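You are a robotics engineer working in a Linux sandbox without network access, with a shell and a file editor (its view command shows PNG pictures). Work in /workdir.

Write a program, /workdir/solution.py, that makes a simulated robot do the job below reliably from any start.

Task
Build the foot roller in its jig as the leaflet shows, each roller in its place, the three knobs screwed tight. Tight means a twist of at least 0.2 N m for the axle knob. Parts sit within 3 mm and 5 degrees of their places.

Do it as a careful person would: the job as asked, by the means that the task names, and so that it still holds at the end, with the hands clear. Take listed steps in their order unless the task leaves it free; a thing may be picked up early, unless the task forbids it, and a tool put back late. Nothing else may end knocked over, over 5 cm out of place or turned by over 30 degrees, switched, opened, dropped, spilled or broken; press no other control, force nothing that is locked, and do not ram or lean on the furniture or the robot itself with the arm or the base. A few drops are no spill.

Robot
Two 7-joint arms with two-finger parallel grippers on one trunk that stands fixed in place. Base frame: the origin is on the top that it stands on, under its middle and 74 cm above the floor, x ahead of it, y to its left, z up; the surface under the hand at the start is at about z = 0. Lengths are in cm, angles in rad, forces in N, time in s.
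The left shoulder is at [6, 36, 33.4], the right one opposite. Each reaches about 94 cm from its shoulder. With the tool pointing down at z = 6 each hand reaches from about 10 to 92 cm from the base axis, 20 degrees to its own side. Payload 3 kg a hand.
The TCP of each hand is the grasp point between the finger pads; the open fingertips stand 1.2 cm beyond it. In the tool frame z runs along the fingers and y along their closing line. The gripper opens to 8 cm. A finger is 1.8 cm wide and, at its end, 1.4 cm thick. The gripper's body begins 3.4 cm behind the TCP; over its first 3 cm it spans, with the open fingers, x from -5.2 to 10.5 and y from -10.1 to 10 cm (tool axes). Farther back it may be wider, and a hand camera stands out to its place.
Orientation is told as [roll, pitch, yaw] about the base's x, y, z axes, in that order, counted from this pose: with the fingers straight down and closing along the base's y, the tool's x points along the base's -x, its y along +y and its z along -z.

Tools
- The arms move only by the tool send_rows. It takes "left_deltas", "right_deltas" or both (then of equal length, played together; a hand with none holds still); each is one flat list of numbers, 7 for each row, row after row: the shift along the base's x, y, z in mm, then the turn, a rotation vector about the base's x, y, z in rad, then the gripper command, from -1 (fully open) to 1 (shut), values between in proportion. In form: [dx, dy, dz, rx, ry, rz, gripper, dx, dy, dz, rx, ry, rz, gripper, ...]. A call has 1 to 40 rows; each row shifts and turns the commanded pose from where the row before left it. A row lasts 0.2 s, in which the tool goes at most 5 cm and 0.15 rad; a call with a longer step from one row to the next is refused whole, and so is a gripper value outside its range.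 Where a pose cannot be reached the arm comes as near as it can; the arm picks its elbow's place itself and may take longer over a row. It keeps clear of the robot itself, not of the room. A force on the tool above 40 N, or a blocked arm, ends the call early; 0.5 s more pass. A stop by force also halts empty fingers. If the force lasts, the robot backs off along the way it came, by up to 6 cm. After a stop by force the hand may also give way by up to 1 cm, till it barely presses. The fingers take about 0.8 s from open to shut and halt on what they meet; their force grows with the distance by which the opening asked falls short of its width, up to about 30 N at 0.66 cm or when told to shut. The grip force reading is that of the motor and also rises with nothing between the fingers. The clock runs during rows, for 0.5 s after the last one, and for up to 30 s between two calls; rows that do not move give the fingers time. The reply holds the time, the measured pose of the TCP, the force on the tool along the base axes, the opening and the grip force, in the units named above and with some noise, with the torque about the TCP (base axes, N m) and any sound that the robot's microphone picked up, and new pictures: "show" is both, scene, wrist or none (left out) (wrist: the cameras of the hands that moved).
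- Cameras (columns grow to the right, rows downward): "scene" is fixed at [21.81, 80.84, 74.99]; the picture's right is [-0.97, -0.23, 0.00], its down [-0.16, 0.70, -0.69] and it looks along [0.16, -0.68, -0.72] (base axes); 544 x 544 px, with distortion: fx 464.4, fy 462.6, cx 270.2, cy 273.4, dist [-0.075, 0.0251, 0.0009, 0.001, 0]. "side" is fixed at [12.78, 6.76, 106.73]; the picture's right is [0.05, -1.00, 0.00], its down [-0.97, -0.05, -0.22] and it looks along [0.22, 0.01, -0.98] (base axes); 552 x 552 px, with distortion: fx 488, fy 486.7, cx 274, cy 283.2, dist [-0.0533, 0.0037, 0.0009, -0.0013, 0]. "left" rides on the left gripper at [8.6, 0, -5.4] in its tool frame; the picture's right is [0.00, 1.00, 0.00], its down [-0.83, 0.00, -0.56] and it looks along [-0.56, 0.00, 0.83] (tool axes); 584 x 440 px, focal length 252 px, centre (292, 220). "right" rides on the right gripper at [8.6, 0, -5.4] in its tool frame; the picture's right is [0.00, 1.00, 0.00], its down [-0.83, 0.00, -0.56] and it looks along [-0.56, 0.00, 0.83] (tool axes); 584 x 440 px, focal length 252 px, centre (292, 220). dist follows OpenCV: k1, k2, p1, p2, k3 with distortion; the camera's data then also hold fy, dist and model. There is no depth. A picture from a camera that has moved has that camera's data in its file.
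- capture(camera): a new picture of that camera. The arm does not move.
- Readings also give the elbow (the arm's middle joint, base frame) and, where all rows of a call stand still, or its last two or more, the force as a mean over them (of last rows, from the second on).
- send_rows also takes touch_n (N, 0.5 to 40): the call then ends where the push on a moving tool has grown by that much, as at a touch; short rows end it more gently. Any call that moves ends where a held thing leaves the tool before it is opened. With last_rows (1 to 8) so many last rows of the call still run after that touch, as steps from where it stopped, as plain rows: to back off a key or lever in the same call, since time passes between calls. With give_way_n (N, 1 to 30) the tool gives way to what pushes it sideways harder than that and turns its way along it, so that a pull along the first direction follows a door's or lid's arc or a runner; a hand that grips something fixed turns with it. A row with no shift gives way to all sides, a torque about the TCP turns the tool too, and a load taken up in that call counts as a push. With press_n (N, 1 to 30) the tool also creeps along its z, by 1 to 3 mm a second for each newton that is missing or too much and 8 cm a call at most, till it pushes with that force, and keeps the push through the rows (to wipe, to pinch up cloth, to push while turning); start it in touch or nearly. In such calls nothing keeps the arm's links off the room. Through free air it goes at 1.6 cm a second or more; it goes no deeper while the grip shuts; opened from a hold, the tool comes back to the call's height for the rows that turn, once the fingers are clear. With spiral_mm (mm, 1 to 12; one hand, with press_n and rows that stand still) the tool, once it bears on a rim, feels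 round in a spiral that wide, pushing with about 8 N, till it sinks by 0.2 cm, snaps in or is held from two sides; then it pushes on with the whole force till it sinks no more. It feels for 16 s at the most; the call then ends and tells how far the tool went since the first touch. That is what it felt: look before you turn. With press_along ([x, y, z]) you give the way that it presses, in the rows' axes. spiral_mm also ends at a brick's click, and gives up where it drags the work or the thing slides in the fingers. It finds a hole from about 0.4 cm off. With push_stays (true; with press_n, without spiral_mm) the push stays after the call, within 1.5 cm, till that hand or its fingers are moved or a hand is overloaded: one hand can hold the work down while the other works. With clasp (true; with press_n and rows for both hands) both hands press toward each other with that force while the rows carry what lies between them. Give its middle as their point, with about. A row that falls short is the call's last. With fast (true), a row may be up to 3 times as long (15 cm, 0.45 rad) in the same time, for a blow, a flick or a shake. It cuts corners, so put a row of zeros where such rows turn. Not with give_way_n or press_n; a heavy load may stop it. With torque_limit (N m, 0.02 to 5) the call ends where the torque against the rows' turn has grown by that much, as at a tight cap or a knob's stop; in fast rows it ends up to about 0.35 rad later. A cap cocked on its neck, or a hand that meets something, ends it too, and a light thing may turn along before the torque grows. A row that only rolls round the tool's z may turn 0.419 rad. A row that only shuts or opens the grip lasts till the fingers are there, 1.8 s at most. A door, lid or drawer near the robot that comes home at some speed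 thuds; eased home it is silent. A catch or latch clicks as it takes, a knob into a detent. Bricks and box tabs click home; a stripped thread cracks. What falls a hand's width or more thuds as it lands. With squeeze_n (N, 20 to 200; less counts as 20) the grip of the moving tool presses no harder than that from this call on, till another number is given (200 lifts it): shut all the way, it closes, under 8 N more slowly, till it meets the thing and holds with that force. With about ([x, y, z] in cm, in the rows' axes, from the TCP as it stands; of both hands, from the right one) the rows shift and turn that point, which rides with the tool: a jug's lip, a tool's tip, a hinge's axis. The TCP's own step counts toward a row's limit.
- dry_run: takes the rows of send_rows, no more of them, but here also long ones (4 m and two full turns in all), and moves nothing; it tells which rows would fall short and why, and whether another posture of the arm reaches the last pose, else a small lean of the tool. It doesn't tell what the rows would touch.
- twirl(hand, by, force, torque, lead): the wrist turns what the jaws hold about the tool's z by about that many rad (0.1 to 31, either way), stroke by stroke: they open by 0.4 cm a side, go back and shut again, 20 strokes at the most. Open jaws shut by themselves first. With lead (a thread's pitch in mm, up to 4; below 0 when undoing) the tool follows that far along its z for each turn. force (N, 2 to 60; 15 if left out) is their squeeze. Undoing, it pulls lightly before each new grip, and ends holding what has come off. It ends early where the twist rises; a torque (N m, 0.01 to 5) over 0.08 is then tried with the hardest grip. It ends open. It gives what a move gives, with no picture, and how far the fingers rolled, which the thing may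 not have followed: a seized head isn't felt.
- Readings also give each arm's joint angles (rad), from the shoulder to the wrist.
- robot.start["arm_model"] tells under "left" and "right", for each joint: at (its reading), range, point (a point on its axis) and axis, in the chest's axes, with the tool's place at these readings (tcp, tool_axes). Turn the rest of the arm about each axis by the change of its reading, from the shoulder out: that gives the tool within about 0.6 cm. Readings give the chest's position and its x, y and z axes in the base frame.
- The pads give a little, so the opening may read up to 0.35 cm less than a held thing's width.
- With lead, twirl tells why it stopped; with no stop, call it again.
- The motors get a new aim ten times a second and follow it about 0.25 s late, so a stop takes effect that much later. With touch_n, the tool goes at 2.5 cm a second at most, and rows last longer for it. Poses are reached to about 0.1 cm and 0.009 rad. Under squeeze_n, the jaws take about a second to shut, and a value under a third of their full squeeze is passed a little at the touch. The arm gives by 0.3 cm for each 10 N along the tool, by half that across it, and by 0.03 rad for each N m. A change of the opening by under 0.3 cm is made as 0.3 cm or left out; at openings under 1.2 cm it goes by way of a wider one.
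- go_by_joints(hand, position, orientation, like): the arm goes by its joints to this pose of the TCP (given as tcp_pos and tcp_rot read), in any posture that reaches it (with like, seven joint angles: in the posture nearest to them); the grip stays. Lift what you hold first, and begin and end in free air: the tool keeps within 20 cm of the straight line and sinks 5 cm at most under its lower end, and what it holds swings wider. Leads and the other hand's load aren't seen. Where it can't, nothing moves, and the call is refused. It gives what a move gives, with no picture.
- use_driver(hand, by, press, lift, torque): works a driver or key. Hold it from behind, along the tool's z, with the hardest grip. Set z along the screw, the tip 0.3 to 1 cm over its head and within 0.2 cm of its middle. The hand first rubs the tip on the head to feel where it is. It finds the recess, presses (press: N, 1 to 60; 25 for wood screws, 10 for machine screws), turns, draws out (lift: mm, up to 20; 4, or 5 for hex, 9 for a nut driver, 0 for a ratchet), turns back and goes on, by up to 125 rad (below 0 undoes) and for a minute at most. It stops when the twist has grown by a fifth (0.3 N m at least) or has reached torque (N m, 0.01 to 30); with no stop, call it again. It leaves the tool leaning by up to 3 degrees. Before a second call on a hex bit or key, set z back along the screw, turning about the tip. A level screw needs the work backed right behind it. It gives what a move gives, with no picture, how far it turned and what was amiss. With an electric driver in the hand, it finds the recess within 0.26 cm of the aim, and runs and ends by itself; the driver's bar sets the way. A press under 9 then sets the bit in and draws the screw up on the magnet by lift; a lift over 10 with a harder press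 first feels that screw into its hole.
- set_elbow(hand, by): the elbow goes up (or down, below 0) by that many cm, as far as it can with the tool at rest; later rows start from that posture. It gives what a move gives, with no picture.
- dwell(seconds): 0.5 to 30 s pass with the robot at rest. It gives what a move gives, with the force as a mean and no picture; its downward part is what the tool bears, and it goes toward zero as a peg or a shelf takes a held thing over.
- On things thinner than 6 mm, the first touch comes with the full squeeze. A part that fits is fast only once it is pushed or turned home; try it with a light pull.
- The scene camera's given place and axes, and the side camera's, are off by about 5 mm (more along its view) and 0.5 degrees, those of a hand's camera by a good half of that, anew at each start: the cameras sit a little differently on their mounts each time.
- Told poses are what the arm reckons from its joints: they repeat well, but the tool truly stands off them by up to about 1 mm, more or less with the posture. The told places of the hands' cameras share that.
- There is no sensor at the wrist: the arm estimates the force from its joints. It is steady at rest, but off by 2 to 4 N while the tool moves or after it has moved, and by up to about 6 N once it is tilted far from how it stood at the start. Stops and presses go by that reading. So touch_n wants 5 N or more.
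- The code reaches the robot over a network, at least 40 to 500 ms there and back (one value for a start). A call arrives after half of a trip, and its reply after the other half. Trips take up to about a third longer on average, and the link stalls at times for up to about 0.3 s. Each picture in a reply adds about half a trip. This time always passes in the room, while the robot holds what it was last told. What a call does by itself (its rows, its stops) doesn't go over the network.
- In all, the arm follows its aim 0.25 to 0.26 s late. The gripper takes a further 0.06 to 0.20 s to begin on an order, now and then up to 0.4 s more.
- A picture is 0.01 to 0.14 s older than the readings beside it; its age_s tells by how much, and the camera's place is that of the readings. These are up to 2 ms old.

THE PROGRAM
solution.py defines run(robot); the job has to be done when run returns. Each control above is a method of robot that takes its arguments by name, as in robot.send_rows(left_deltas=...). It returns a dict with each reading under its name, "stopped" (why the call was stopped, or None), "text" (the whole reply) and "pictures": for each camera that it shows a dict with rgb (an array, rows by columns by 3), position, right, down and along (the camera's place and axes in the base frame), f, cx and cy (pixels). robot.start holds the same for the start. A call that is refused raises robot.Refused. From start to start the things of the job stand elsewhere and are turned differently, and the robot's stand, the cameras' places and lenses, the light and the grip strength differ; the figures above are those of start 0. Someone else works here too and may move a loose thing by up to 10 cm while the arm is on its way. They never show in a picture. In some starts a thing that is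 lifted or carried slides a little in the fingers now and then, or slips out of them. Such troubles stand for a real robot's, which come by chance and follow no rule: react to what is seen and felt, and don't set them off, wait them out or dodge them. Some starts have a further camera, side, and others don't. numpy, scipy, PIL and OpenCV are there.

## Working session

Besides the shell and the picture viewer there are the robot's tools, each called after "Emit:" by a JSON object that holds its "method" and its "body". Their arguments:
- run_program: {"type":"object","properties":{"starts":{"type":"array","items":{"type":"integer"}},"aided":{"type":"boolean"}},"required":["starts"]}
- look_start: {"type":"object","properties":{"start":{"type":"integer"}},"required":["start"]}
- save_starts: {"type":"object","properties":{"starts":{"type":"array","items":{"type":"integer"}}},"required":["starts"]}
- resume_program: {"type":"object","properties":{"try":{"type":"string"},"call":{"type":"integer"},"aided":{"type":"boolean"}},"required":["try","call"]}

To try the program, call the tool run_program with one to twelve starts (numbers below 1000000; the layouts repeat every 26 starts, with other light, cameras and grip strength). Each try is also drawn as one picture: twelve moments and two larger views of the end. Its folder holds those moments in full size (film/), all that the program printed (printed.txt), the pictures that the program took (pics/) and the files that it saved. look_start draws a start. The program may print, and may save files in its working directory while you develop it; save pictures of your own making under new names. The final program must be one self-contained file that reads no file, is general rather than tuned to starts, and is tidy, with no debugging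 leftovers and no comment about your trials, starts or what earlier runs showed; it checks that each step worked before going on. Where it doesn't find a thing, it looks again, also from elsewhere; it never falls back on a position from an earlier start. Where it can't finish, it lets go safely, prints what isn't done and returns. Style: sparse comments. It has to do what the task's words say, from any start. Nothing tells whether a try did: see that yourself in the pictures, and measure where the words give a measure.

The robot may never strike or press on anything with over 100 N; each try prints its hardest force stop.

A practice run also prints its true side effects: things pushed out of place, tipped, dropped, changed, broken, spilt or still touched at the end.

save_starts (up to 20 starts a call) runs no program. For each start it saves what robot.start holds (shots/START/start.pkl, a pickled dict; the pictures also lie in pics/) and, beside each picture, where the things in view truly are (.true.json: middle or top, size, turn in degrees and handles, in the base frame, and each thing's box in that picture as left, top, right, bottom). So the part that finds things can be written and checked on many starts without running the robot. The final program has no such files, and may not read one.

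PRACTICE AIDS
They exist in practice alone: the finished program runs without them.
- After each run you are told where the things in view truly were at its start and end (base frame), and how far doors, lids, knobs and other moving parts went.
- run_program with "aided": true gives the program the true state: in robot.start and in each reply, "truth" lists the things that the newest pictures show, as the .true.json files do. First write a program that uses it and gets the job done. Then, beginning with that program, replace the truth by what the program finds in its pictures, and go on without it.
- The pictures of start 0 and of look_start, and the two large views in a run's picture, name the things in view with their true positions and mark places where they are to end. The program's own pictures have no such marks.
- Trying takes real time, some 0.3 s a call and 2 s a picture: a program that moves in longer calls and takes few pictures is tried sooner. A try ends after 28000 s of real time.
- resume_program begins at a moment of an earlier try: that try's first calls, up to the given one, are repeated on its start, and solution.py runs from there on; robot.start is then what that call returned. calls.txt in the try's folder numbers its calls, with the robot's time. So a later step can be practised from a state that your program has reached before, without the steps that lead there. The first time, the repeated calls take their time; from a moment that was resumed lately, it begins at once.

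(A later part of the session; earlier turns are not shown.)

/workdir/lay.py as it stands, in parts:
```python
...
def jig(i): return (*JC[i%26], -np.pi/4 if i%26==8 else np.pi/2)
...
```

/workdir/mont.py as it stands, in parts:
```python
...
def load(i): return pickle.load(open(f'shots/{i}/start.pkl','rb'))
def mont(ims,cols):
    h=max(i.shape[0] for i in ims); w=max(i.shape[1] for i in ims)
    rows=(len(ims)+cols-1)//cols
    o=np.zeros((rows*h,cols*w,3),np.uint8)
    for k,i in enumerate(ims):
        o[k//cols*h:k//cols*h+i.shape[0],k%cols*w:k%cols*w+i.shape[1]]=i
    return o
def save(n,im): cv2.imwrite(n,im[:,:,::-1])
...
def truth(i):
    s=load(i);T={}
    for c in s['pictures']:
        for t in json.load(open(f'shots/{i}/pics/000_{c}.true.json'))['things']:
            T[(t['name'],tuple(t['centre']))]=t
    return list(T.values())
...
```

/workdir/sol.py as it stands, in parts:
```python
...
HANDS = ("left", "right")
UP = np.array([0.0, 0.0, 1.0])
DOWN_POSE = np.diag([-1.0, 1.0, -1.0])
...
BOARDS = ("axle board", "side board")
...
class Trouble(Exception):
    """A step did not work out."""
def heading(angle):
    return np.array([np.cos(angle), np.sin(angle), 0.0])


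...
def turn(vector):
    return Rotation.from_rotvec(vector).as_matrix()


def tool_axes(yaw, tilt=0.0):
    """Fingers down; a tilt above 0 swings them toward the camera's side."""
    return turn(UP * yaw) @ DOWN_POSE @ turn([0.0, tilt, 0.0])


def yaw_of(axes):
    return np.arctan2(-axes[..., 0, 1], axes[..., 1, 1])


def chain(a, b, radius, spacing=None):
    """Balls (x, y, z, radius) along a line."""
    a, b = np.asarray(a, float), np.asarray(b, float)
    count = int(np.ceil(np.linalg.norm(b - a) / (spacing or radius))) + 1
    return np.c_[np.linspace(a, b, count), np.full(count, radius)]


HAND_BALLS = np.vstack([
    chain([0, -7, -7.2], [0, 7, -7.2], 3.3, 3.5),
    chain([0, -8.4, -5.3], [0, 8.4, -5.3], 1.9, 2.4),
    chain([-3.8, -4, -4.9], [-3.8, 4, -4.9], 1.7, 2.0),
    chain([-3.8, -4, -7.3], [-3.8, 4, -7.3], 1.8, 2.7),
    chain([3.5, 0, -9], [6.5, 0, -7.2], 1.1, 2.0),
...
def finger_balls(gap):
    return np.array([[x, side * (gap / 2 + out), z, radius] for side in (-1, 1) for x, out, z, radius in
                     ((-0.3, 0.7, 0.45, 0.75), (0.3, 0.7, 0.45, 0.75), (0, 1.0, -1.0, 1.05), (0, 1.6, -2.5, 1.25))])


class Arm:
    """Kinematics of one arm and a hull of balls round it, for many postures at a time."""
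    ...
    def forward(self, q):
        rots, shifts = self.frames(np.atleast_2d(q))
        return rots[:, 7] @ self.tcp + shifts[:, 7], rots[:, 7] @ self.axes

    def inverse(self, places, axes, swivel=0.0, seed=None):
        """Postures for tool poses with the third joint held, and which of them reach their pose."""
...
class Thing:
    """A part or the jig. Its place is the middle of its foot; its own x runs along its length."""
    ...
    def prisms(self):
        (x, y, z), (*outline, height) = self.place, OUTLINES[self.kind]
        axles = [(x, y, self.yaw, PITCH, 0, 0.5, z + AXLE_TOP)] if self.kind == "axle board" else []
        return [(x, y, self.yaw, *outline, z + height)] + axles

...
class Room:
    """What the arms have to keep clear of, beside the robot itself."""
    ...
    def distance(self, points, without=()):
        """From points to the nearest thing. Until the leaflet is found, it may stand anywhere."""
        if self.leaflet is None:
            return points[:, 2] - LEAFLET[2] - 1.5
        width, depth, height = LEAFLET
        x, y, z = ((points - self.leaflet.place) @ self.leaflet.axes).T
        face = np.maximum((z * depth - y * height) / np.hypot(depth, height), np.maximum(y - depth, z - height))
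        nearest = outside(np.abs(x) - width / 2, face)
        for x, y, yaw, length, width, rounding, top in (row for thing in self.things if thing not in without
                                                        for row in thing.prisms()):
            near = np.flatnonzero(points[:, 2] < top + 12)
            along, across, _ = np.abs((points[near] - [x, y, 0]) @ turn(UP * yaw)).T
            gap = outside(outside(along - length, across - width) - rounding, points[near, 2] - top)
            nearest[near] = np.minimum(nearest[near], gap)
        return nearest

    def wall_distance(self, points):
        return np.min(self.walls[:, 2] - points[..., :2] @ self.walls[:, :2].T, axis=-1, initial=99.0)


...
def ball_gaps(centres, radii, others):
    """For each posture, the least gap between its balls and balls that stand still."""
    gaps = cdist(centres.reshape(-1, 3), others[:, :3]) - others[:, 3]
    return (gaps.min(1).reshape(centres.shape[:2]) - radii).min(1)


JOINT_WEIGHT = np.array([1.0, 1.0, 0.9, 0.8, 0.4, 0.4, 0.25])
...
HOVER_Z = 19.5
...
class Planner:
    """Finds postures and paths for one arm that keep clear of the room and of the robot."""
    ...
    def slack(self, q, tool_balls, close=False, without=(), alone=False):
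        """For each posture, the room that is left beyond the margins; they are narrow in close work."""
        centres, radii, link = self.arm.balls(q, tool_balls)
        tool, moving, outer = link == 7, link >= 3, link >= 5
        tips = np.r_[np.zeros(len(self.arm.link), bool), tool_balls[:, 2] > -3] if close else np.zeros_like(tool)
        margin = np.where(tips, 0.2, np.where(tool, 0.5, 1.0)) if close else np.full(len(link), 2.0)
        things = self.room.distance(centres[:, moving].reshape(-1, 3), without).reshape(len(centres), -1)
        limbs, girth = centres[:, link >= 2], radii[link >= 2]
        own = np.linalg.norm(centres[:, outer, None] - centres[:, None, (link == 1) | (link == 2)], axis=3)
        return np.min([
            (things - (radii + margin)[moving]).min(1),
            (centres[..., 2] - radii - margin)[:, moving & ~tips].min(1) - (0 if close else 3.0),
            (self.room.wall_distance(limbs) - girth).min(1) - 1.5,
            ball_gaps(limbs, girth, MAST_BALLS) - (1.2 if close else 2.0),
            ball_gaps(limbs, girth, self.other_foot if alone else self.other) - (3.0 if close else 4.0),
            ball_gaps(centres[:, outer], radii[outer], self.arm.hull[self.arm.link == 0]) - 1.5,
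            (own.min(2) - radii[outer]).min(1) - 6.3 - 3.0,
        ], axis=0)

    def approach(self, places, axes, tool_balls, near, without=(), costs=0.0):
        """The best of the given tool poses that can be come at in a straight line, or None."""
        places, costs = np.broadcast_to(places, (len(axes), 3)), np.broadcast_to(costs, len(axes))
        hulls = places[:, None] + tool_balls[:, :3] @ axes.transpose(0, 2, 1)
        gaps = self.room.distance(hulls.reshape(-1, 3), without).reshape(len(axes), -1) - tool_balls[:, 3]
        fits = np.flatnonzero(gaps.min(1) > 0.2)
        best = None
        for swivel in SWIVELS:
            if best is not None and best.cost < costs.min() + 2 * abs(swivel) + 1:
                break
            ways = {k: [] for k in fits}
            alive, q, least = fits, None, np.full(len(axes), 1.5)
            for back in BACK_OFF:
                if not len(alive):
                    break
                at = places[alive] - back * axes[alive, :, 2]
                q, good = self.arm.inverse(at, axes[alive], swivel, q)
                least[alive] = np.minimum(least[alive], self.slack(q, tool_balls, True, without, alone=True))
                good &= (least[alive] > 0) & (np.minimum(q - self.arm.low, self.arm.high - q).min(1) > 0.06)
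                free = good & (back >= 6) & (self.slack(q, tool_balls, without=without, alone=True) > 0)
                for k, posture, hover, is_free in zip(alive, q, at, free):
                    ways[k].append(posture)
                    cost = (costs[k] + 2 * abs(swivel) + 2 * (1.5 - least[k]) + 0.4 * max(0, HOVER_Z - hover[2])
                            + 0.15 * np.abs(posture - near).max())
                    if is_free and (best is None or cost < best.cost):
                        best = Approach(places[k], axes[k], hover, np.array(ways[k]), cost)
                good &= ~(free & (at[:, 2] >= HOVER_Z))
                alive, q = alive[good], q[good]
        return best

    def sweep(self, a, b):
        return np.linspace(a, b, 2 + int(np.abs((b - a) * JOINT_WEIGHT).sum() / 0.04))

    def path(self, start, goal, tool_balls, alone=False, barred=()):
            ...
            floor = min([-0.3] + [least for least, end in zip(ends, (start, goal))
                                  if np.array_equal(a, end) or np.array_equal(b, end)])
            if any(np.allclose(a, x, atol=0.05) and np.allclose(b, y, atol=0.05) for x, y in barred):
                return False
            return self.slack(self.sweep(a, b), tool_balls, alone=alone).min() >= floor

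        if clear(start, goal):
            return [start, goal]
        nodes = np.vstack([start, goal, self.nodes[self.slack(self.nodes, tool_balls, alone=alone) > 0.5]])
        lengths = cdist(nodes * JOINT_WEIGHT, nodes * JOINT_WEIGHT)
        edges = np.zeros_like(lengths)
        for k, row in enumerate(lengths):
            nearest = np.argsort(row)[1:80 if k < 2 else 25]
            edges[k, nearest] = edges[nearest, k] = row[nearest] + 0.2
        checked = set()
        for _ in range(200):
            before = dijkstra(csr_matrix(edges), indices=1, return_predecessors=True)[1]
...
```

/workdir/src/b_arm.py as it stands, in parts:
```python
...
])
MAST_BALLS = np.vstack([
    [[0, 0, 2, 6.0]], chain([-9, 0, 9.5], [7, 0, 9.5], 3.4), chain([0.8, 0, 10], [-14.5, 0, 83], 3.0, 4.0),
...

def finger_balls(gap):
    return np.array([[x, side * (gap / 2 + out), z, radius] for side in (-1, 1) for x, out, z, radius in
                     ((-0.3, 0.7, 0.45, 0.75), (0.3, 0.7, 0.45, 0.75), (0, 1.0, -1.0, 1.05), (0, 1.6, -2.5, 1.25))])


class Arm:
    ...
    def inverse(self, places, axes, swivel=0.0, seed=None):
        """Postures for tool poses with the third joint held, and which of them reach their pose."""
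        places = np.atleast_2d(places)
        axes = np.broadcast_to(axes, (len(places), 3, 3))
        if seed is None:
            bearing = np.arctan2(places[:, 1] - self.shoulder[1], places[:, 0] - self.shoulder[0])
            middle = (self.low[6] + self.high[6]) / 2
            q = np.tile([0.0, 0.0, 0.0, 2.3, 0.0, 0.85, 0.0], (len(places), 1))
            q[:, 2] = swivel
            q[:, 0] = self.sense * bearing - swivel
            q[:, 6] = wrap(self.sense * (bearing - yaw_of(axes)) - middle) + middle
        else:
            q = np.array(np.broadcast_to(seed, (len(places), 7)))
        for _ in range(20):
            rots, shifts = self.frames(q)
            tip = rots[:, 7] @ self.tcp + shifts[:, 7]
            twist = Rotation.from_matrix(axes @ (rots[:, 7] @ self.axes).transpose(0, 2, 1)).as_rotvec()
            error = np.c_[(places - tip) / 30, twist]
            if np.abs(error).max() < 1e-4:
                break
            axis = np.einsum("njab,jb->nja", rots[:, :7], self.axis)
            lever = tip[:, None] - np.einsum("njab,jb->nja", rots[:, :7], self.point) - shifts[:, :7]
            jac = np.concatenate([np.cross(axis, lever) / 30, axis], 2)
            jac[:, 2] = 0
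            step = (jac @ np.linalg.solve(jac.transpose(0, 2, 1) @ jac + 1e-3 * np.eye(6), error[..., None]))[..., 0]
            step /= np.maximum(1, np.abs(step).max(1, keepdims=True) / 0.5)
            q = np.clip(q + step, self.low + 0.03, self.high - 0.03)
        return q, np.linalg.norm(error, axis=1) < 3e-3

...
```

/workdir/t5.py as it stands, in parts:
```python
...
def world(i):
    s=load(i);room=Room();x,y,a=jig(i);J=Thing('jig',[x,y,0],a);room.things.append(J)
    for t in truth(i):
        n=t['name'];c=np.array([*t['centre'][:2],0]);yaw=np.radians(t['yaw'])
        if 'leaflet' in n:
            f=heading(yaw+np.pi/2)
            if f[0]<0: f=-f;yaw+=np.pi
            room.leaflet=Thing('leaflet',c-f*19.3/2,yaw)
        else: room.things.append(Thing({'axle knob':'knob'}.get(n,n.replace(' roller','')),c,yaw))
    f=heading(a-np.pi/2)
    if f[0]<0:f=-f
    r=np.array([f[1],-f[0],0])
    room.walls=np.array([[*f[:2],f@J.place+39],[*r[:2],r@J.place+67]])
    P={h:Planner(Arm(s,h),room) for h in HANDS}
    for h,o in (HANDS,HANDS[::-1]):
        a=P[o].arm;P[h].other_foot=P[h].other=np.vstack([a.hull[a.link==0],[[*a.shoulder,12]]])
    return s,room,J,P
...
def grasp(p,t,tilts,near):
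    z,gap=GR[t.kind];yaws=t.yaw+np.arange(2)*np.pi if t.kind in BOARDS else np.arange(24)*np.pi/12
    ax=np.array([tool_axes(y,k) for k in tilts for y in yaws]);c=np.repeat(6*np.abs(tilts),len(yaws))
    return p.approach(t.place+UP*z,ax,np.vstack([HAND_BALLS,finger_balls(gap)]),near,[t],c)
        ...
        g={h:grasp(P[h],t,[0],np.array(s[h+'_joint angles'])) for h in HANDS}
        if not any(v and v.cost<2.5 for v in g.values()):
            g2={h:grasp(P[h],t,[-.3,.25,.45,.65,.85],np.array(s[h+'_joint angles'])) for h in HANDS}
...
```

View /workdir/v/a.png

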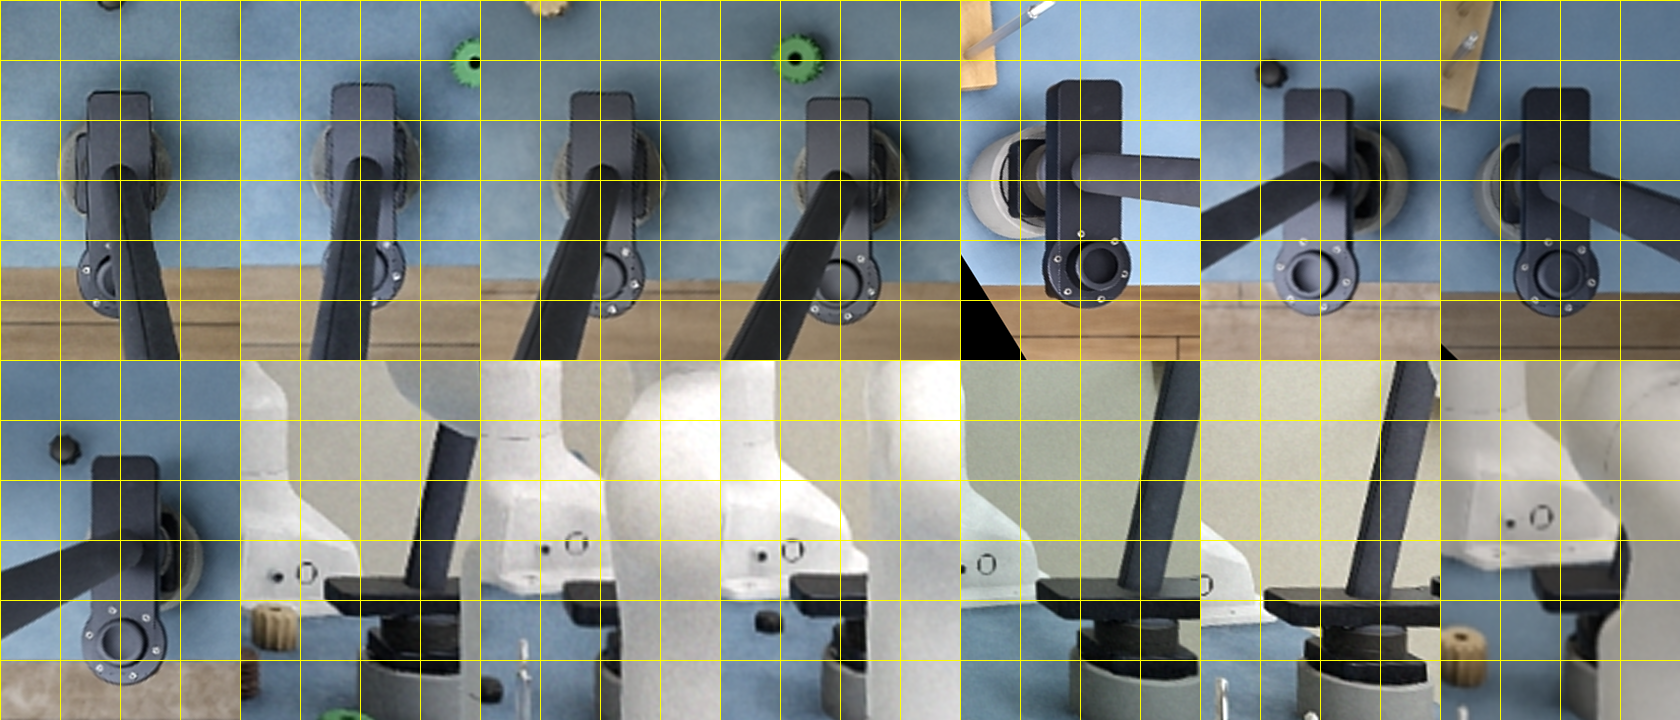

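```bash
cd /workdir && python - <<'E'
s=open('src/b_arm.py').read()
a=s.index('MAST_BALLS');b=s.index('def finger_balls')
s=s[:a]+'''MAST_BALLS = np.vstack([chain([0, 0, 11], [-14.5, 0, 83], 2.4, 2.8), [[-13, 0, 90, 5.0], [-9, 0, 95, 8.0]]])
MAST_FOOT = [(-1.9, 0, 0, 8.7, 2.2, 0.5, 11.1), (0, 0, 0, 0, 0, 5.0, 6.5)]


'''+s[b:]
s=s.replace("self.low + 0.03, self.high - 0.03","self.low + 0.04, self.high - 0.04")
open('src/b_arm.py','w').write(s)
s=open('src/c_room.py').read()
s=s.replace("""        for x, y, yaw, length, width, rounding, top in (row for thing in self.things if thing not in without
                                                        for row in thing.prisms()):
""","""        prisms = [row for thing in self.things if thing not in without for row in thing.prisms()]
        for x, y, yaw, length, width, rounding, top in prisms + MAST_FOOT:
""")
open('src/c_room.py','w').write(s)
s=open('src/d_plan.py').read()
s=s.replace("""                good &= (least[alive] > 0) & (np.minimum(q - self.arm.low, self.arm.high - q).min(1) > 0.06)
""","""                good &= least[alive] > 0
""").replace("(1.2 if close else 2.0)","(1.0 if close else 2.0)").replace("(3.0 if close else 4.0)","(1.5 if close else 2.5)").replace("self.arm.link == 0]) - 1.5","self.arm.link == 0]) - 1.0")
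open('src/d_plan.py','w').write(s)
s=open('t5.py').read()
s=s.replace("[[*a.shoulder,12]]","[[*a.shoulder,6.8]]").replace("t.kind in BOARDS else","t.kind=='side board' else").replace("v.cost<2.5","v.cost<3.5")
open('t5.py','w').write(s)
E
cat src/*.py > sol.py; python t5.py | tr -d '()'
```

```text
0 2.5 [0.1, 0.1]
   side board [34.3 48.4] [4.7, 0.0, 0.0, 8, None] [1.6, 0.25, 0.0, 22, None]
1 2.5 [0.2, 0.1]
   fluted [ 29.2 -48.9] [None, None] [5.2, 0.65, 0.0, 23, 1.6, 0.25, 0.0, 20]
2 2.0 [0.2, 0.1]
3 3.5 [0.2, 0.1]
   fluted [ 19.7 -46. ] [None, None] [None, 4.0, 0.65, 0.0, 23]
   fluted [ 11.8 -51.8] [None, None] [None, 5.2, 0.65, 0.0, 23]
   studded [ 32.3 -44.5] [None, None] [1.9, 0.3, 0.0, 20, 1.6, 0.25, 0.0, 20]
4 2.6 [0.1, 0.2]
   axle board [25.5 55.3] [None, None] [1.6, 0.25, 0.0, 22, None]
   studded [10.  11.1] [6.5, 0.0, -1.0, 9, 5.9, 0.0, 1.0, 12] [2.9, 0.45, 0.0, 22, 1.6, 0.25, 0.0, 20]
5 1.9 [0.2, 0.1]
6 2.5 [0.2, 0.1]
   axle board [10.3 23.7] [None, None] [5.2, 0.85, 0.0, 21, 2.0, 0.3, 0.0, 22]
   fluted [45.3 -5.5] [None, None] [None, None]
7 2.7 [0.2, 0.1]
   axle board [25.4 38.7] [None, 3.8, 0.0, 1.0, 22] [4.0, 0.65, 0.0, 20, 2.1, 0.3, 0.0, 22]
8 2.7 [0.1, 0.2]
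   fluted [ 29.  -42.8] [None, 6.5, 0.0, 1.0, 9] [1.7, 0.25, 0.0, 20, 2.2, 0.3, 0.0, 20]
9 3.6 [0.2, 0.3]
   ridged [ 25.1 -42.5] [None, None] [1.7, 0.25, 0.0, 20, 2.9, 0.45, 0.0, 22]
   fluted [  2.5 -49.7] [None, None] [None, 6.5, 0.85, 0.0, 22]
   knob [ 18.5 -46.3] [None, None] [None, 5.4, 0.65, 0.0, 21]
   knob [ 26.2 -50.6] [None, None] [None, 1.7, 0.25, 0.0, 22]
10 2.8 [0.1, 0.2]
   side board [35.7 41.2] [6.0, 0.0, -0.5, 8, None] [1.7, 0.25, 0.0, 22, 2.6, 0.3, 0.0, 22]
   ridged [7.5 9. ] [None, None] [4.9, 0.65, 0.0, 23, 3.2, 0.45, 0.0, 22]
11 2.0 [0.2, 0.2]
12 2.5 [0.1, 0.2]
   side board [21.  54.9] [None, None] [2.3, 0.3, 0.0, 22, None]
   knob [10.   7.7] [None, None] [2.9, 0.45, 0.0, 20, 2.7, 0.3, 0.0, 22]
13 2.5 [0.2, 0.1]
   fluted [ 8.8 -6.9] [None, None] [4.8, 0.3, 0.0, 20, 5.2, 0.45, 0.0, 22]
14 2.3 [0.2, 0.2]
15 2.5 [0.2, 0.1]
   studded [ 31.2 -40.2] [None, 6.5, 0.0, 1.0, 9] [1.7, 0.25, 0.0, 20, 1.6, 0.25, 0.0, 20]
16 2.1 [0.1, 0.1]
   axle board [26.8 41.8] [None, None] [2.8, 0.45, 0.0, 21, 1.9, 0.25, 0.0, 22]
   side board [21.3 21.6] [None, None] [None, None]
17 3.1 [0.2, 0.2]
   axle board [27.1 51.2] [None, None] [1.6, 0.25, 0.0, 22, 6.9, 0.85, 0.5, 19]
   fluted [11.4  4.9] [None, None] [4.3, 0.25, 0.0, 20, 4.2, 0.25, 0.0, 20]
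18 2.0 [0.2, 0.2]
   side board [47.4 14.3] [None, None] [None, None]
19 3.3 [0.2, 0.3]
   studded [ 25.8 -49.8] [None, 6.5, 0.0, 1.0, 9] [9.4, 0.65, 0.0, 10, 2.0, 0.3, 0.0, 20]
   fluted [ 12.1 -50. ] [None, None] [None, 4.1, 0.65, 0.0, 23]
   studded [ 19.7 -61.3] [None, None] [None, 1.8, 0.25, 0.0, 20]
20 2.4 [0.2, 0.1]
   axle board [27.3 41.9] [None, None] [2.8, 0.45, 0.0, 21, 1.7, 0.25, 0.0, 22]
   knob [44.1 23.2] [None, None] [None, None]
21 2.3 [0.2, 0.1]
   fluted [ 24.1 -52.4] [None, 6.5, 0.0, 1.0, 9] [None, 2.2, 0.3, 0.0, 20]
   knob [26.3 -4.7] [None, None] [5.9, 0.3, -0.5, 22, None]
22 2.3 [0.2, 0.1]
   studded [  5.3 -21.5] [None, None] [2.8, 0.3, 0.0, 20, 6.5, 0.85, 0.0, 22]
23 3.3 [0.2, 0.3]
   studded [ 11.6 -64.9] [None, None] [None, 1.6, 0.25, 0.0, 20]
   ridged [ 30.7 -40.5] [None, 6.5, 0.0, 1.0, 9] [3.4, 0.25, 0.0, 20, 2.1, 0.3, 0.0, 20]
   fluted [ 19.6 -47.6] [None, None] [None, 4.1, 0.65, 0.0, 23]
   knob [ 16.8 -54.6] [None, None] [None, 3.2, 0.45, 0.0, 20]
24 2.5 [0.1, 0.2]
   fluted [12.8 -4.7] [None, None] [2.1, 0.3, 0.0, 20, 2.2, 0.3, 0.0, 20]
25 2.3 [0.1, 0.1]
   studded [10.9  4.8] [None, None] [5.5, 0.45, 0.0, 22, 5.2, 0.3, 0.0, 20]
```

```bash
cd /workdir && cat > src/e_view.py <<'E'
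CAMERA_PLACE = np.array([8.6, 0.0, -5.4])
CAMERA_AXES = np.array([[0.0, 1.0, 0.0], [-0.828, 0.0, -0.561], [-0.561, 0.0, 0.828]]).T


class View:
    """A picture with its camera. Colours are log ratios, counted from those of the blue table."""

    def __init__(self, picture, mount=np.zeros(6)):
        self.told_place = np.array(picture["position"], float)
        self.told_axes = Rotation.from_matrix(np.transpose([picture[k] for k in ("right", "down", "along")])).as_matrix()
        self.focal = np.array([picture["f"], picture.get("fy", picture["f"])])
        self.centre = np.array([picture["cx"], picture["cy"]]) - 0.5
        self.lens = np.array(picture.get("dist", np.zeros(5)))
        self.remount(mount)

        self.rgb = np.asarray(picture["rgb"], np.float32)
        self.size = np.array(self.rgb.shape[1::-1])
        red, green, blue = np.log(cv2.GaussianBlur(self.rgb, (0, 0), 0.8) + 10).transpose(2, 0, 1)
        tones = np.dstack([blue - red, green - (red + blue) / 2, (red + green + blue) / 3])
        lit = tones[..., 2] > np.percentile(tones[..., 2], 75) - 1.0
        table = lit & (np.abs(tones[..., 0] - np.percentile(tones[lit, 0], 97)) < 0.12) & (tones[..., 1] < 0.2)
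        self.tones = tones - np.median(tones[table], axis=0)

    def remount(self, mount):
        """Corrects the told camera pose by a shift and a turn in the camera's own axes."""
        self.place = self.told_place + self.told_axes @ mount[:3]
        self.axes = self.told_axes @ turn(mount[3:])

    def project(self, points):
        local = (np.asarray(points, float) - self.place) @ self.axes
        flat = local[..., :2] / np.maximum(local[..., 2:], 1e-3)
        if self.lens.any():
            flat = np.clip(flat, -1.2, 1.2)
            x, y, square = flat[..., 0], flat[..., 1], (flat ** 2).sum(-1)
            k1, k2, p1, p2, k3 = self.lens
            gain = 1 + square * (k1 + square * (k2 + square * k3))
            flat = np.stack([x * gain + 2 * p1 * x * y + p2 * (square + 2 * x * x),
                             y * gain + 2 * p2 * x * y + p1 * (square + 2 * y * y)], -1)
        return np.clip(self.centre + self.focal * flat, -1e4, 1e4)

    def inside(self, pixels, border=2):
        return ((pixels >= border) & (pixels < self.size - 1 - border)).all(-1)

    def steepness(self, points):
        rays = self.place - points
        return rays[..., 2] / np.linalg.norm(rays, axis=-1)

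    def colour(self, name):
        blue, green, light = self.tones.transpose(2, 0, 1)
        if name == "table":
            return (blue > -0.13) & (np.abs(green) < 0.14) & (light > -0.75)
        raise KeyError(name)


def sample(image, pixels, method=cv2.INTER_LINEAR):
    grid = np.atleast_2d(pixels.T).T.astype(np.float32).reshape(pixels.shape[0], -1, 2)
    values = cv2.remap(image.astype(np.float32, copy=False), grid, None, method, borderMode=cv2.BORDER_REPLICATE)
    return values.reshape(pixels.shape[:-1] + image.shape[2:])


E
cat > src/g_hand.py <<'E'
class Hand:
    """One arm: its readings, the pose last asked of it, and its moves."""

    def __init__(self, robot, name, room):
        self.robot, self.name = robot, name
        self.arm = Arm(robot.start, name)
        self.planner = Planner(self.arm, room)
        self.other = None
        self.mount = np.zeros(6)
        self.opening = 8.0
        self.load = np.zeros((0, 4))
        self.read(robot.start)
        self.aim = self.place, self.axes

    def read(self, reply):
        self.place = np.array(reply[self.name + "_tcp_pos"])
        self.axes = Rotation.from_euler("xyz", reply[self.name + "_tcp_rot"]).as_matrix() @ DOWN_POSE
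        self.q = np.array(reply[self.name + "_joint angles"])
        self.gap = reply[self.name + "_finger_gap"]
        self.moment = np.array(reply[self.name + "_moment"])
        return reply

    def tool_balls(self):
        return np.vstack([HAND_BALLS, finger_balls(max(self.gap, self.opening)), self.load])

    def hull(self, q=None, tool_balls=None):
        centres, radii, _ = self.arm.balls(self.q if q is None else q,
                                           self.tool_balls() if tool_balls is None else tool_balls)
        return np.c_[centres.reshape(-1, 3), np.tile(radii, len(centres))]

    def look(self):
        return View(self.robot.capture(camera=self.name)["pictures"][self.name], self.mount)

    def rows(self, shift, twist=np.zeros(3), count=1, **options):
        row = [*(10 * shift / count), *(twist / count), 1 - self.opening / 4]
        return self.read(self.robot.send_rows(**{self.name + "_deltas": [float(v) for v in row] * count}, **options))

    def line(self, place, axes=None, step=3.5, **options):
        """Goes straight to a pose; False if something stopped it on the way."""
        start, axes = self.aim[0], self.aim[1] if axes is None else axes
        shift, twist = place - start, Rotation.from_matrix(axes @ self.aim[1].T).as_rotvec()
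        count = int(np.clip(np.ceil(max(np.linalg.norm(shift) / step, np.linalg.norm(twist) / 0.1)), 1, 40))
        stopped = self.rows(shift, twist, count, **options)["stopped"]
        if stopped or np.linalg.norm(self.place - place) > 0.5:
            part = np.clip((self.place - start) @ shift / max(shift @ shift, 1e-6), 0, 1)
            self.aim = start + part * shift, turn(part * twist) @ self.aim[1]
            return False
        self.aim = np.array(place), axes
        return True

    def grip(self, opening):
        self.opening = opening
        self.rows(np.zeros(3))

    def hop(self, q, place, axes):
        angles = Rotation.from_matrix(axes @ DOWN_POSE).as_euler("xyz")
        reply = self.read(self.robot.go_by_joints(hand=self.name, position=place.tolist(),
                                                  orientation=angles.tolist(), like=q.tolist()))
        arrived = not reply["stopped"] and np.linalg.norm(self.place - place) < 0.6
        self.aim = (place, axes) if arrived else (self.place, self.axes)
        if not arrived:
            raise Trouble(f"the {self.name} arm was stopped on its way: {reply['stopped']}")

    def stages(self, a, b):
        """Splits a joint move until each piece stays near its straight line."""
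        way = self.arm.forward(np.linspace(a, b, 9))[0]
        bulge = np.linalg.norm(way - np.linspace(way[0], way[-1], 9), axis=1).max()
        if bulge < 9 and way[:, 2].min() > min(way[0, 2], way[-1, 2]) - 2.5 and np.abs(b - a).max() < 3.0:
            return [b]
        return self.stages(a, (a + b) / 2) + self.stages((a + b) / 2, b)

    def travel(self, goal, pose=None, then=None, polite=False):
        """Goes to a posture through free air. The other arm makes room, also for the postures in then."""
        barred = []
        while len(barred) < 4:
            if not polite:
                path = self.planner.path(self.q, goal, self.tool_balls(), True, barred)
                if path is None:
                    break
                swept = [self.planner.sweep(a, b)[::3] for a, b in zip(path, path[1:])]
                self.other.avoid(self.hull(np.vstack(swept + [goal] + ([] if then is None else [then]))))
            self.planner.other = self.other.hull()
            path = self.planner.path(self.q, goal, self.tool_balls(), False, barred)
            if path is None:
                break
            try:
                for a, b in zip(path, path[1:]):
                    for q in self.stages(a, b):
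                        places, axes = self.arm.forward(q)
                        self.hop(q, *(pose if pose and q is goal else (places[0], axes[0])))
                return
            except self.robot.Refused:
                barred.append((self.q, b))
        raise Trouble(f"the {self.name} arm finds no clear way")

    def avoid(self, balls):
        """Moves this arm out of the way of the given balls, if it is in it."""
        def gaps(q):
            centres, radii, link = self.arm.balls(q, self.tool_balls())
            lower = ball_gaps(centres[:, link == 1], radii[link == 1], balls)
            return np.minimum(ball_gaps(centres[:, link > 1], radii[link > 1], balls), 3 * lower)

        balls = balls[np.unique(np.round(balls / 2.5), axis=0, return_index=True)[1]]
        if gaps(self.q)[0] > 4.5:
            return
        self.planner.other = self.other.hull()
        nodes = self.planner.free_nodes(self.tool_balls(), self.q[6])
        room = gaps(nodes)
        merit = np.minimum(room, 6) + 0.3 * np.minimum(room, 20) - np.linalg.norm((nodes - self.q) * JOINT_WEIGHT, axis=1)
        for k in np.argsort(-merit)[:4]:
            if room[k] > gaps(self.q)[0] + 0.5 and self.planner.path(self.q, nodes[k], self.tool_balls()):
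                return self.travel(nodes[k], polite=True)


E
python - <<'E'
s=open('src/d_plan.py').read()
s=s.replace('''    def sweep(self''','''    def free_nodes(self, tool_balls, roll=None, alone=False):
        """The map's postures that are in free air; with a roll, only those whose last joint is near it."""
        nodes = self.nodes if roll is None else self.nodes[np.abs(self.nodes[:, 6] - roll) < 1.0]
        return nodes[self.slack(nodes, tool_balls, alone=alone) > 0.3]

    def sweep(self''')
s=s.replace("self.nodes[self.slack(self.nodes, tool_balls, alone=alone) > 0.5]])","self.free_nodes(tool_balls, alone=alone)])")
s=s.replace("0.4 * max(0, HOVER_Z","0.2 * max(0, HOVER_Z")
open('src/d_plan.py','w').write(s)
E
cat > exp2.py <<'E'
import pickle,time
WALL_NORMALS=np.array([heading(a)[:2] for a in np.radians(np.arange(-100,100.1,2.5))])
GRID=np.stack([*np.meshgrid(np.arange(-20,100,.5),np.arange(-110,110,.5),indexing='ij'),np.zeros((240,440))],-1)
class Survey:
    def __init__(self,robot):
        self.robot=robot;self.room=Room();self.hands=[Hand(robot,h,self.room) for h in HANDS]
        for h,o in (self.hands,self.hands[::-1]):
            h.other=o;h.planner.other_foot=np.vstack([o.arm.hull[o.arm.link==0],[[*o.arm.shoulder,6.8]]])
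        b=np.vstack([h.hull() for h in self.hands])
        self.reach=(b[:,:2]@WALL_NORMALS.T+b[:,3:]).max(0)+2
        self.table=np.zeros(GRID.shape[:2],bool)
    def take(self,view):
        px=view.project(GRID);t=cv2.morphologyEx(view.colour('table').astype('u1'),cv2.MORPH_OPEN,np.ones((7,7),'u1'))
        n,lab,st,_=cv2.connectedComponentsWithStats(t);t=(t>0)&(st[lab,4]>1500)
        seen=(sample(t,px)>.99)&view.inside(px)&(view.steepness(GRID)>.42)
        self.table|=seen
        if seen.any():
            self.reach=np.maximum(self.reach,(GRID[seen][::3,:2]@WALL_NORMALS.T).max(0)+1.5)
        self.room.walls=np.c_[WALL_NORMALS,self.reach]
def run(robot):
    import glob,os,sys
    sys.path.insert(0,'/workdir');from lay import jig
    i=int(os.getcwd().split('start')[-1]);J=jig(i)
    S=Survey(robot);log=[]
    for p in robot.start['pictures'].values(): S.take(View(p))
    print('walls',S.reach[[4,22,40,58,76]].round(0))
    for h in S.hands:
        h.opening=8;h.line(h.place*[1,1,0]+UP*37)
    cells=GRID[::8,::8].reshape(-1,3)
    w=np.exp(-(np.hypot((cells[:,0]-28)/38,cells[:,1]/70))**6)
    for n in range(6):
        t0=time.process_time()
        live=(S.room.wall_distance(cells)>-12)&(w>.01)
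        ww=(w*np.where(S.table[::8,::8].ravel(),.3,1))[live];best=[]
        for h in S.hands:
            nodes=h.planner.free_nodes(h.tool_balls(),alone=True);nodes=nodes[np.abs(nodes[:,2])<.1]
            P,A=h.arm.forward(nodes);C=P+A@CAMERA_PLACE;R=A@CAMERA_AXES
            d=cells[live]-C[:,None];l=d@R
            good=(np.abs(l[...,0])<1.05*l[...,2])&(l[...,1]>-.8*l[...,2])&(l[...,1]<.25*l[...,2])&(-d[...,2]>.62*np.linalg.norm(d,axis=2))
            sc=(good@ww)/(1+.15*np.abs(nodes-h.q).max(1));k=sc.argmax();best.append((sc[k],h,nodes[k],good[k]))
        sc,h,q,good=max(best,key=lambda b:b[0])
        try: h.travel(q)
        except Trouble as e: print(e)
        w[np.flatnonzero(live)[good]]*=.15
        r=robot.capture(camera=h.name);S.take(View(r['pictures'][h.name]));log.append(('survey',h.name,r['pictures'][h.name],[x.q for x in S.hands]))
        print(n,h.name,h.place,round(yaw_of(h.axes),1),round(sc),'cpu',round(time.process_time()-t0,1),S.reach[[4,22,40,58,76]].round(0))
    from mont import truth
    for t in truth(i%26):
        n=t['name'];c=np.array([*t['centre'][:2],0]);yaw=np.radians(t['yaw'])
        if 'leaflet' in n:
            f=heading(yaw+np.pi/2)
            if f[0]<0: f=-f;yaw+=np.pi
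            S.room.leaflet=Thing('leaflet',c-f*19.3/2,yaw)
        else: S.room.things.append(Thing({'axle knob':'knob'}.get(n,n.replace(' roller','')),c,yaw))
    for h in S.hands:
        for k,z in ((0,20),(1,31),(2,20),(3,14),(2,31),(1,16)):
            for dz in (0,6,12):
                p=np.array([J[0],J[1],z+dz]);ax=tool_axes(J[2]+k*np.pi/2);q,ok=h.arm.inverse(np.tile(p,(3,1)),ax,np.array([0,-.5,.5]))
                ok&=h.planner.slack(q,h.tool_balls(),alone=True)>0
                if ok.any(): break
            else: print('no view',h.name,k);continue
            try: h.travel(q[ok][0],(p,ax))
            except Trouble as e: print(e);continue
            r=robot.capture(camera=h.name);log.append(('jig',h.name,r['pictures'][h.name],[x.q for x in S.hands]))
    pickle.dump((robot.start,log),open('log.pkl','wb'))
E
cat src/*.py > sol.py; python - <<'E'
from mont import *; from sol import *
exec(open('exp2.py').read())
from lay import jig
class R: pass
ims=[]
for i in range(40):
    r=R();r.start=load(i);S=Survey(r)
    for c,p in r.start['pictures'].items():
        v=View(p);S.take(v)
        if i%26 in(3,8,12,17,23) and i<26:
            im=p['rgb'].copy();im[v.colour('table')]//=np.array([3,3,1],'u1');ims.append(cv2.resize(im,(330,300)))
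    x,y,a=jig(i);f=heading(a-np.pi/2);f*=np.sign(f[0]);k=40+int(round(np.degrees(np.arctan2(f[1],f[0]))/2.5))
    print(i,'far',round(S.reach[k]-f[:2]@[x,y],1),'right',round(S.reach[k-36]-np.array([f[1],-f[0]])@[x,y],1),'left y',S.reach[76].round(0),end=' | ' if i%2==0 else '\n')
save('v/a.png',mont(ims,4))
E
```

```text
0 far 42.0 right 69.0 left y 86.0 | 1 far 42.7 right 67.0 left y 68.0
2 far 42.5 right 68.0 left y 78.0 | 3 far 41.5 right 69.0 left y 50.0
4 far 41.8 right 69.6 left y 86.0 | 5 far 42.2 right 69.1 left y 74.0
6 far 41.5 right 68.8 left y 73.0 | 7 far 41.5 right 71.0 left y 86.0
8 far 41.5 right 68.7 left y 50.0 | 9 far 42.0 right 68.5 left y 51.0
10 far 42.7 right 69.0 left y 87.0 | 11 far 42.0 right 61.7 left y 80.0
12 far 41.5 right 65.8 left y 85.0 | 13 far 43.0 right 68.3 left y 64.0
14 far 41.7 right 69.0 left y 72.0 | 15 far 41.5 right 67.7 left y 63.0
16 far 42.2 right 67.0 left y 74.0 | 17 far 42.5 right 69.5 left y 88.0
18 far 41.6 right 70.0 left y 77.0 | 19 far 42.5 right 69.3 left y 49.0
20 far 41.7 right 69.5 left y 84.0 | 21 far 42.0 right 68.6 left y 62.0
22 far 42.2 right 67.7 left y 65.0 | 23 far 42.7 right 70.5 left y 49.0
24 far 41.7 right 66.3 left y 82.0 | 25 far 41.7 right 69.0 left y 80.0
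26 far 42.0 right 69.0 left y 89.0 | 27 far 42.2 right 68.0 left y 65.0
28 far 42.5 right 68.5 left y 74.0 | 29 far 42.0 right 69.0 left y 51.0
30 far 41.3 right 68.1 left y 89.0 | 31 far 42.2 right 69.6 left y 66.0
32 far 41.5 right 68.3 left y 70.0 | 33 far 41.5 right 72.0 left y 85.0
34 far 40.7 right 66.9 left y 50.0 | 35 far 41.0 right 68.5 left y 50.0
36 far 41.7 right 71.0 left y 84.0 | 37 far 42.0 right 71.5 left y 80.0
38 far 41.5 right 66.5 left y 85.0 | 39 far 43.0 right 68.3 left y 70.0
```

View /workdir/v/a.png

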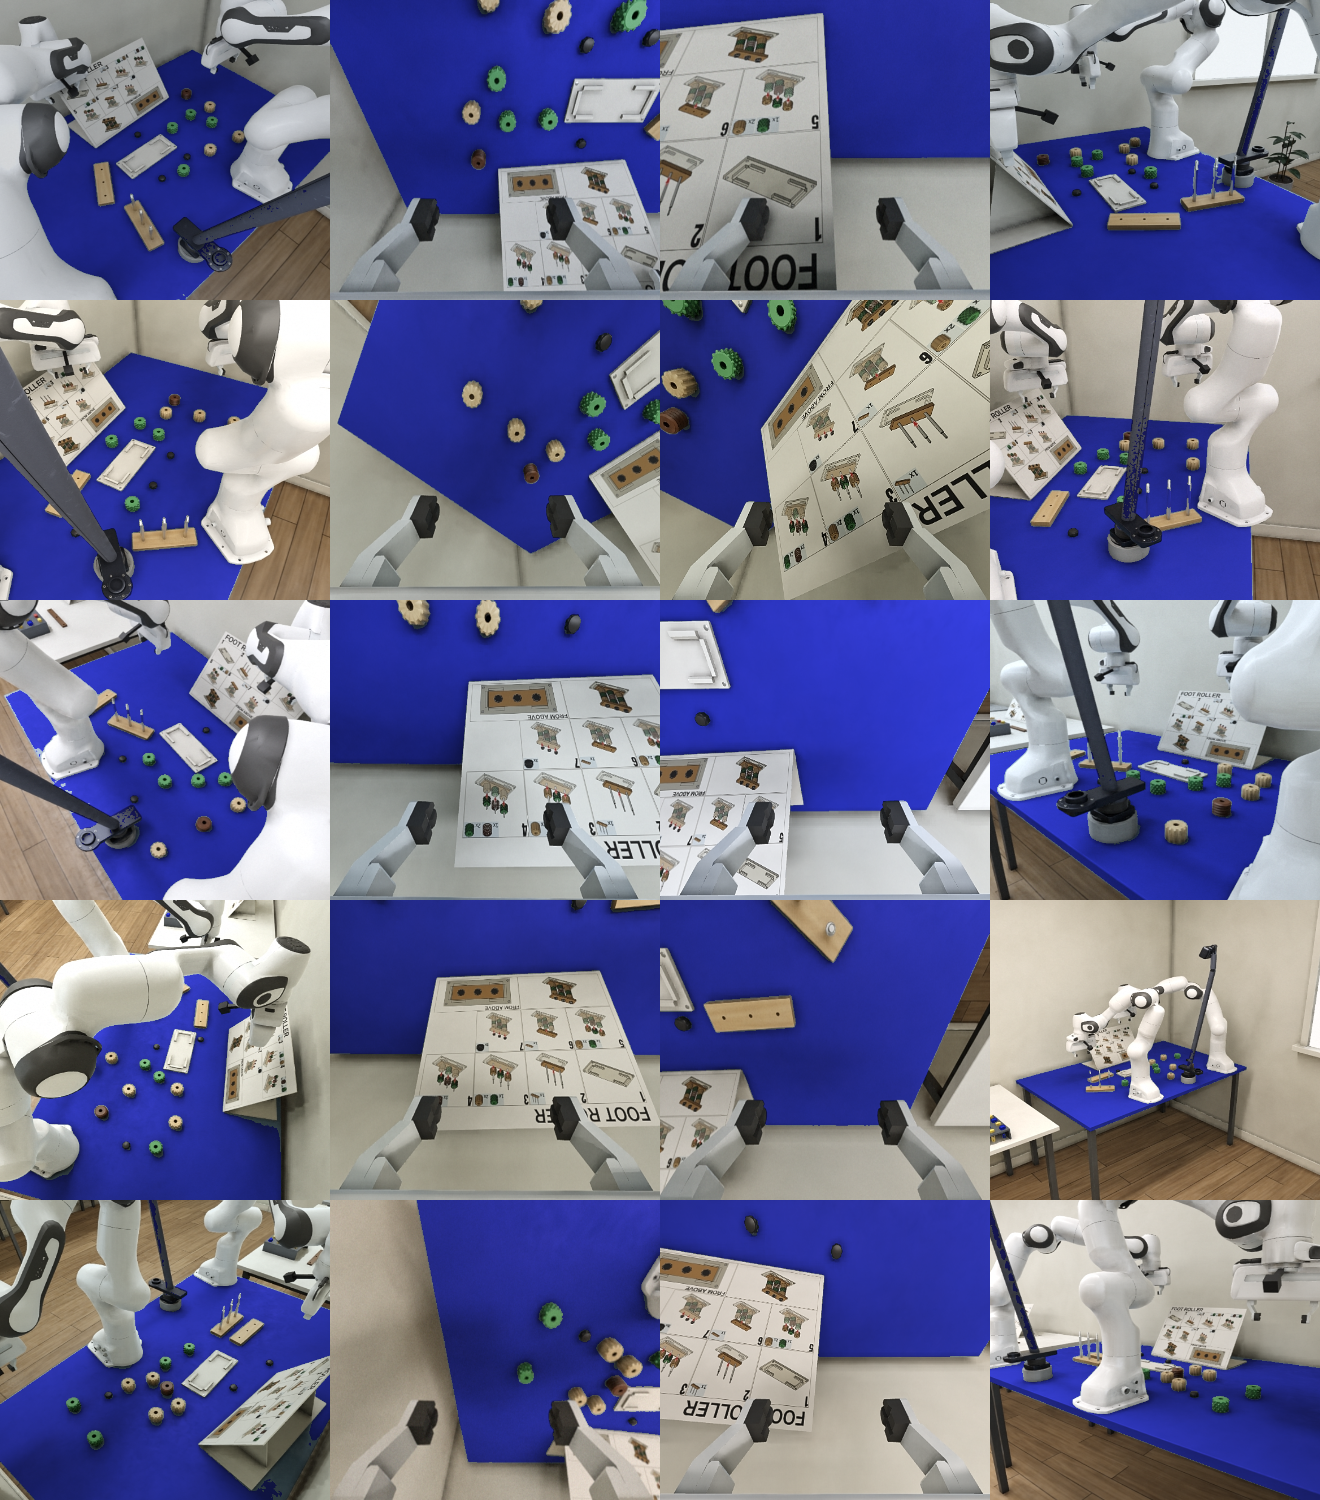

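```bash
cd /workdir && python - <<'E'
s=open('exp2.py').read()
s=s.replace("self.reach=np.maximum(self.reach,(GRID[seen][::3,:2]@WALL_NORMALS.T).max(0)+1.5)","P=GRID[seen][::3];e=2.5-.018*np.linalg.norm(P-view.place,axis=1)/view.steepness(P);self.reach=np.maximum(self.reach,(P[:,:2]@WALL_NORMALS.T+e[:,None]).max(0))")
open('exp2.py','w').write(s)
E
cat sol.py exp2.py > solution.py
```

```text
(no output)
```

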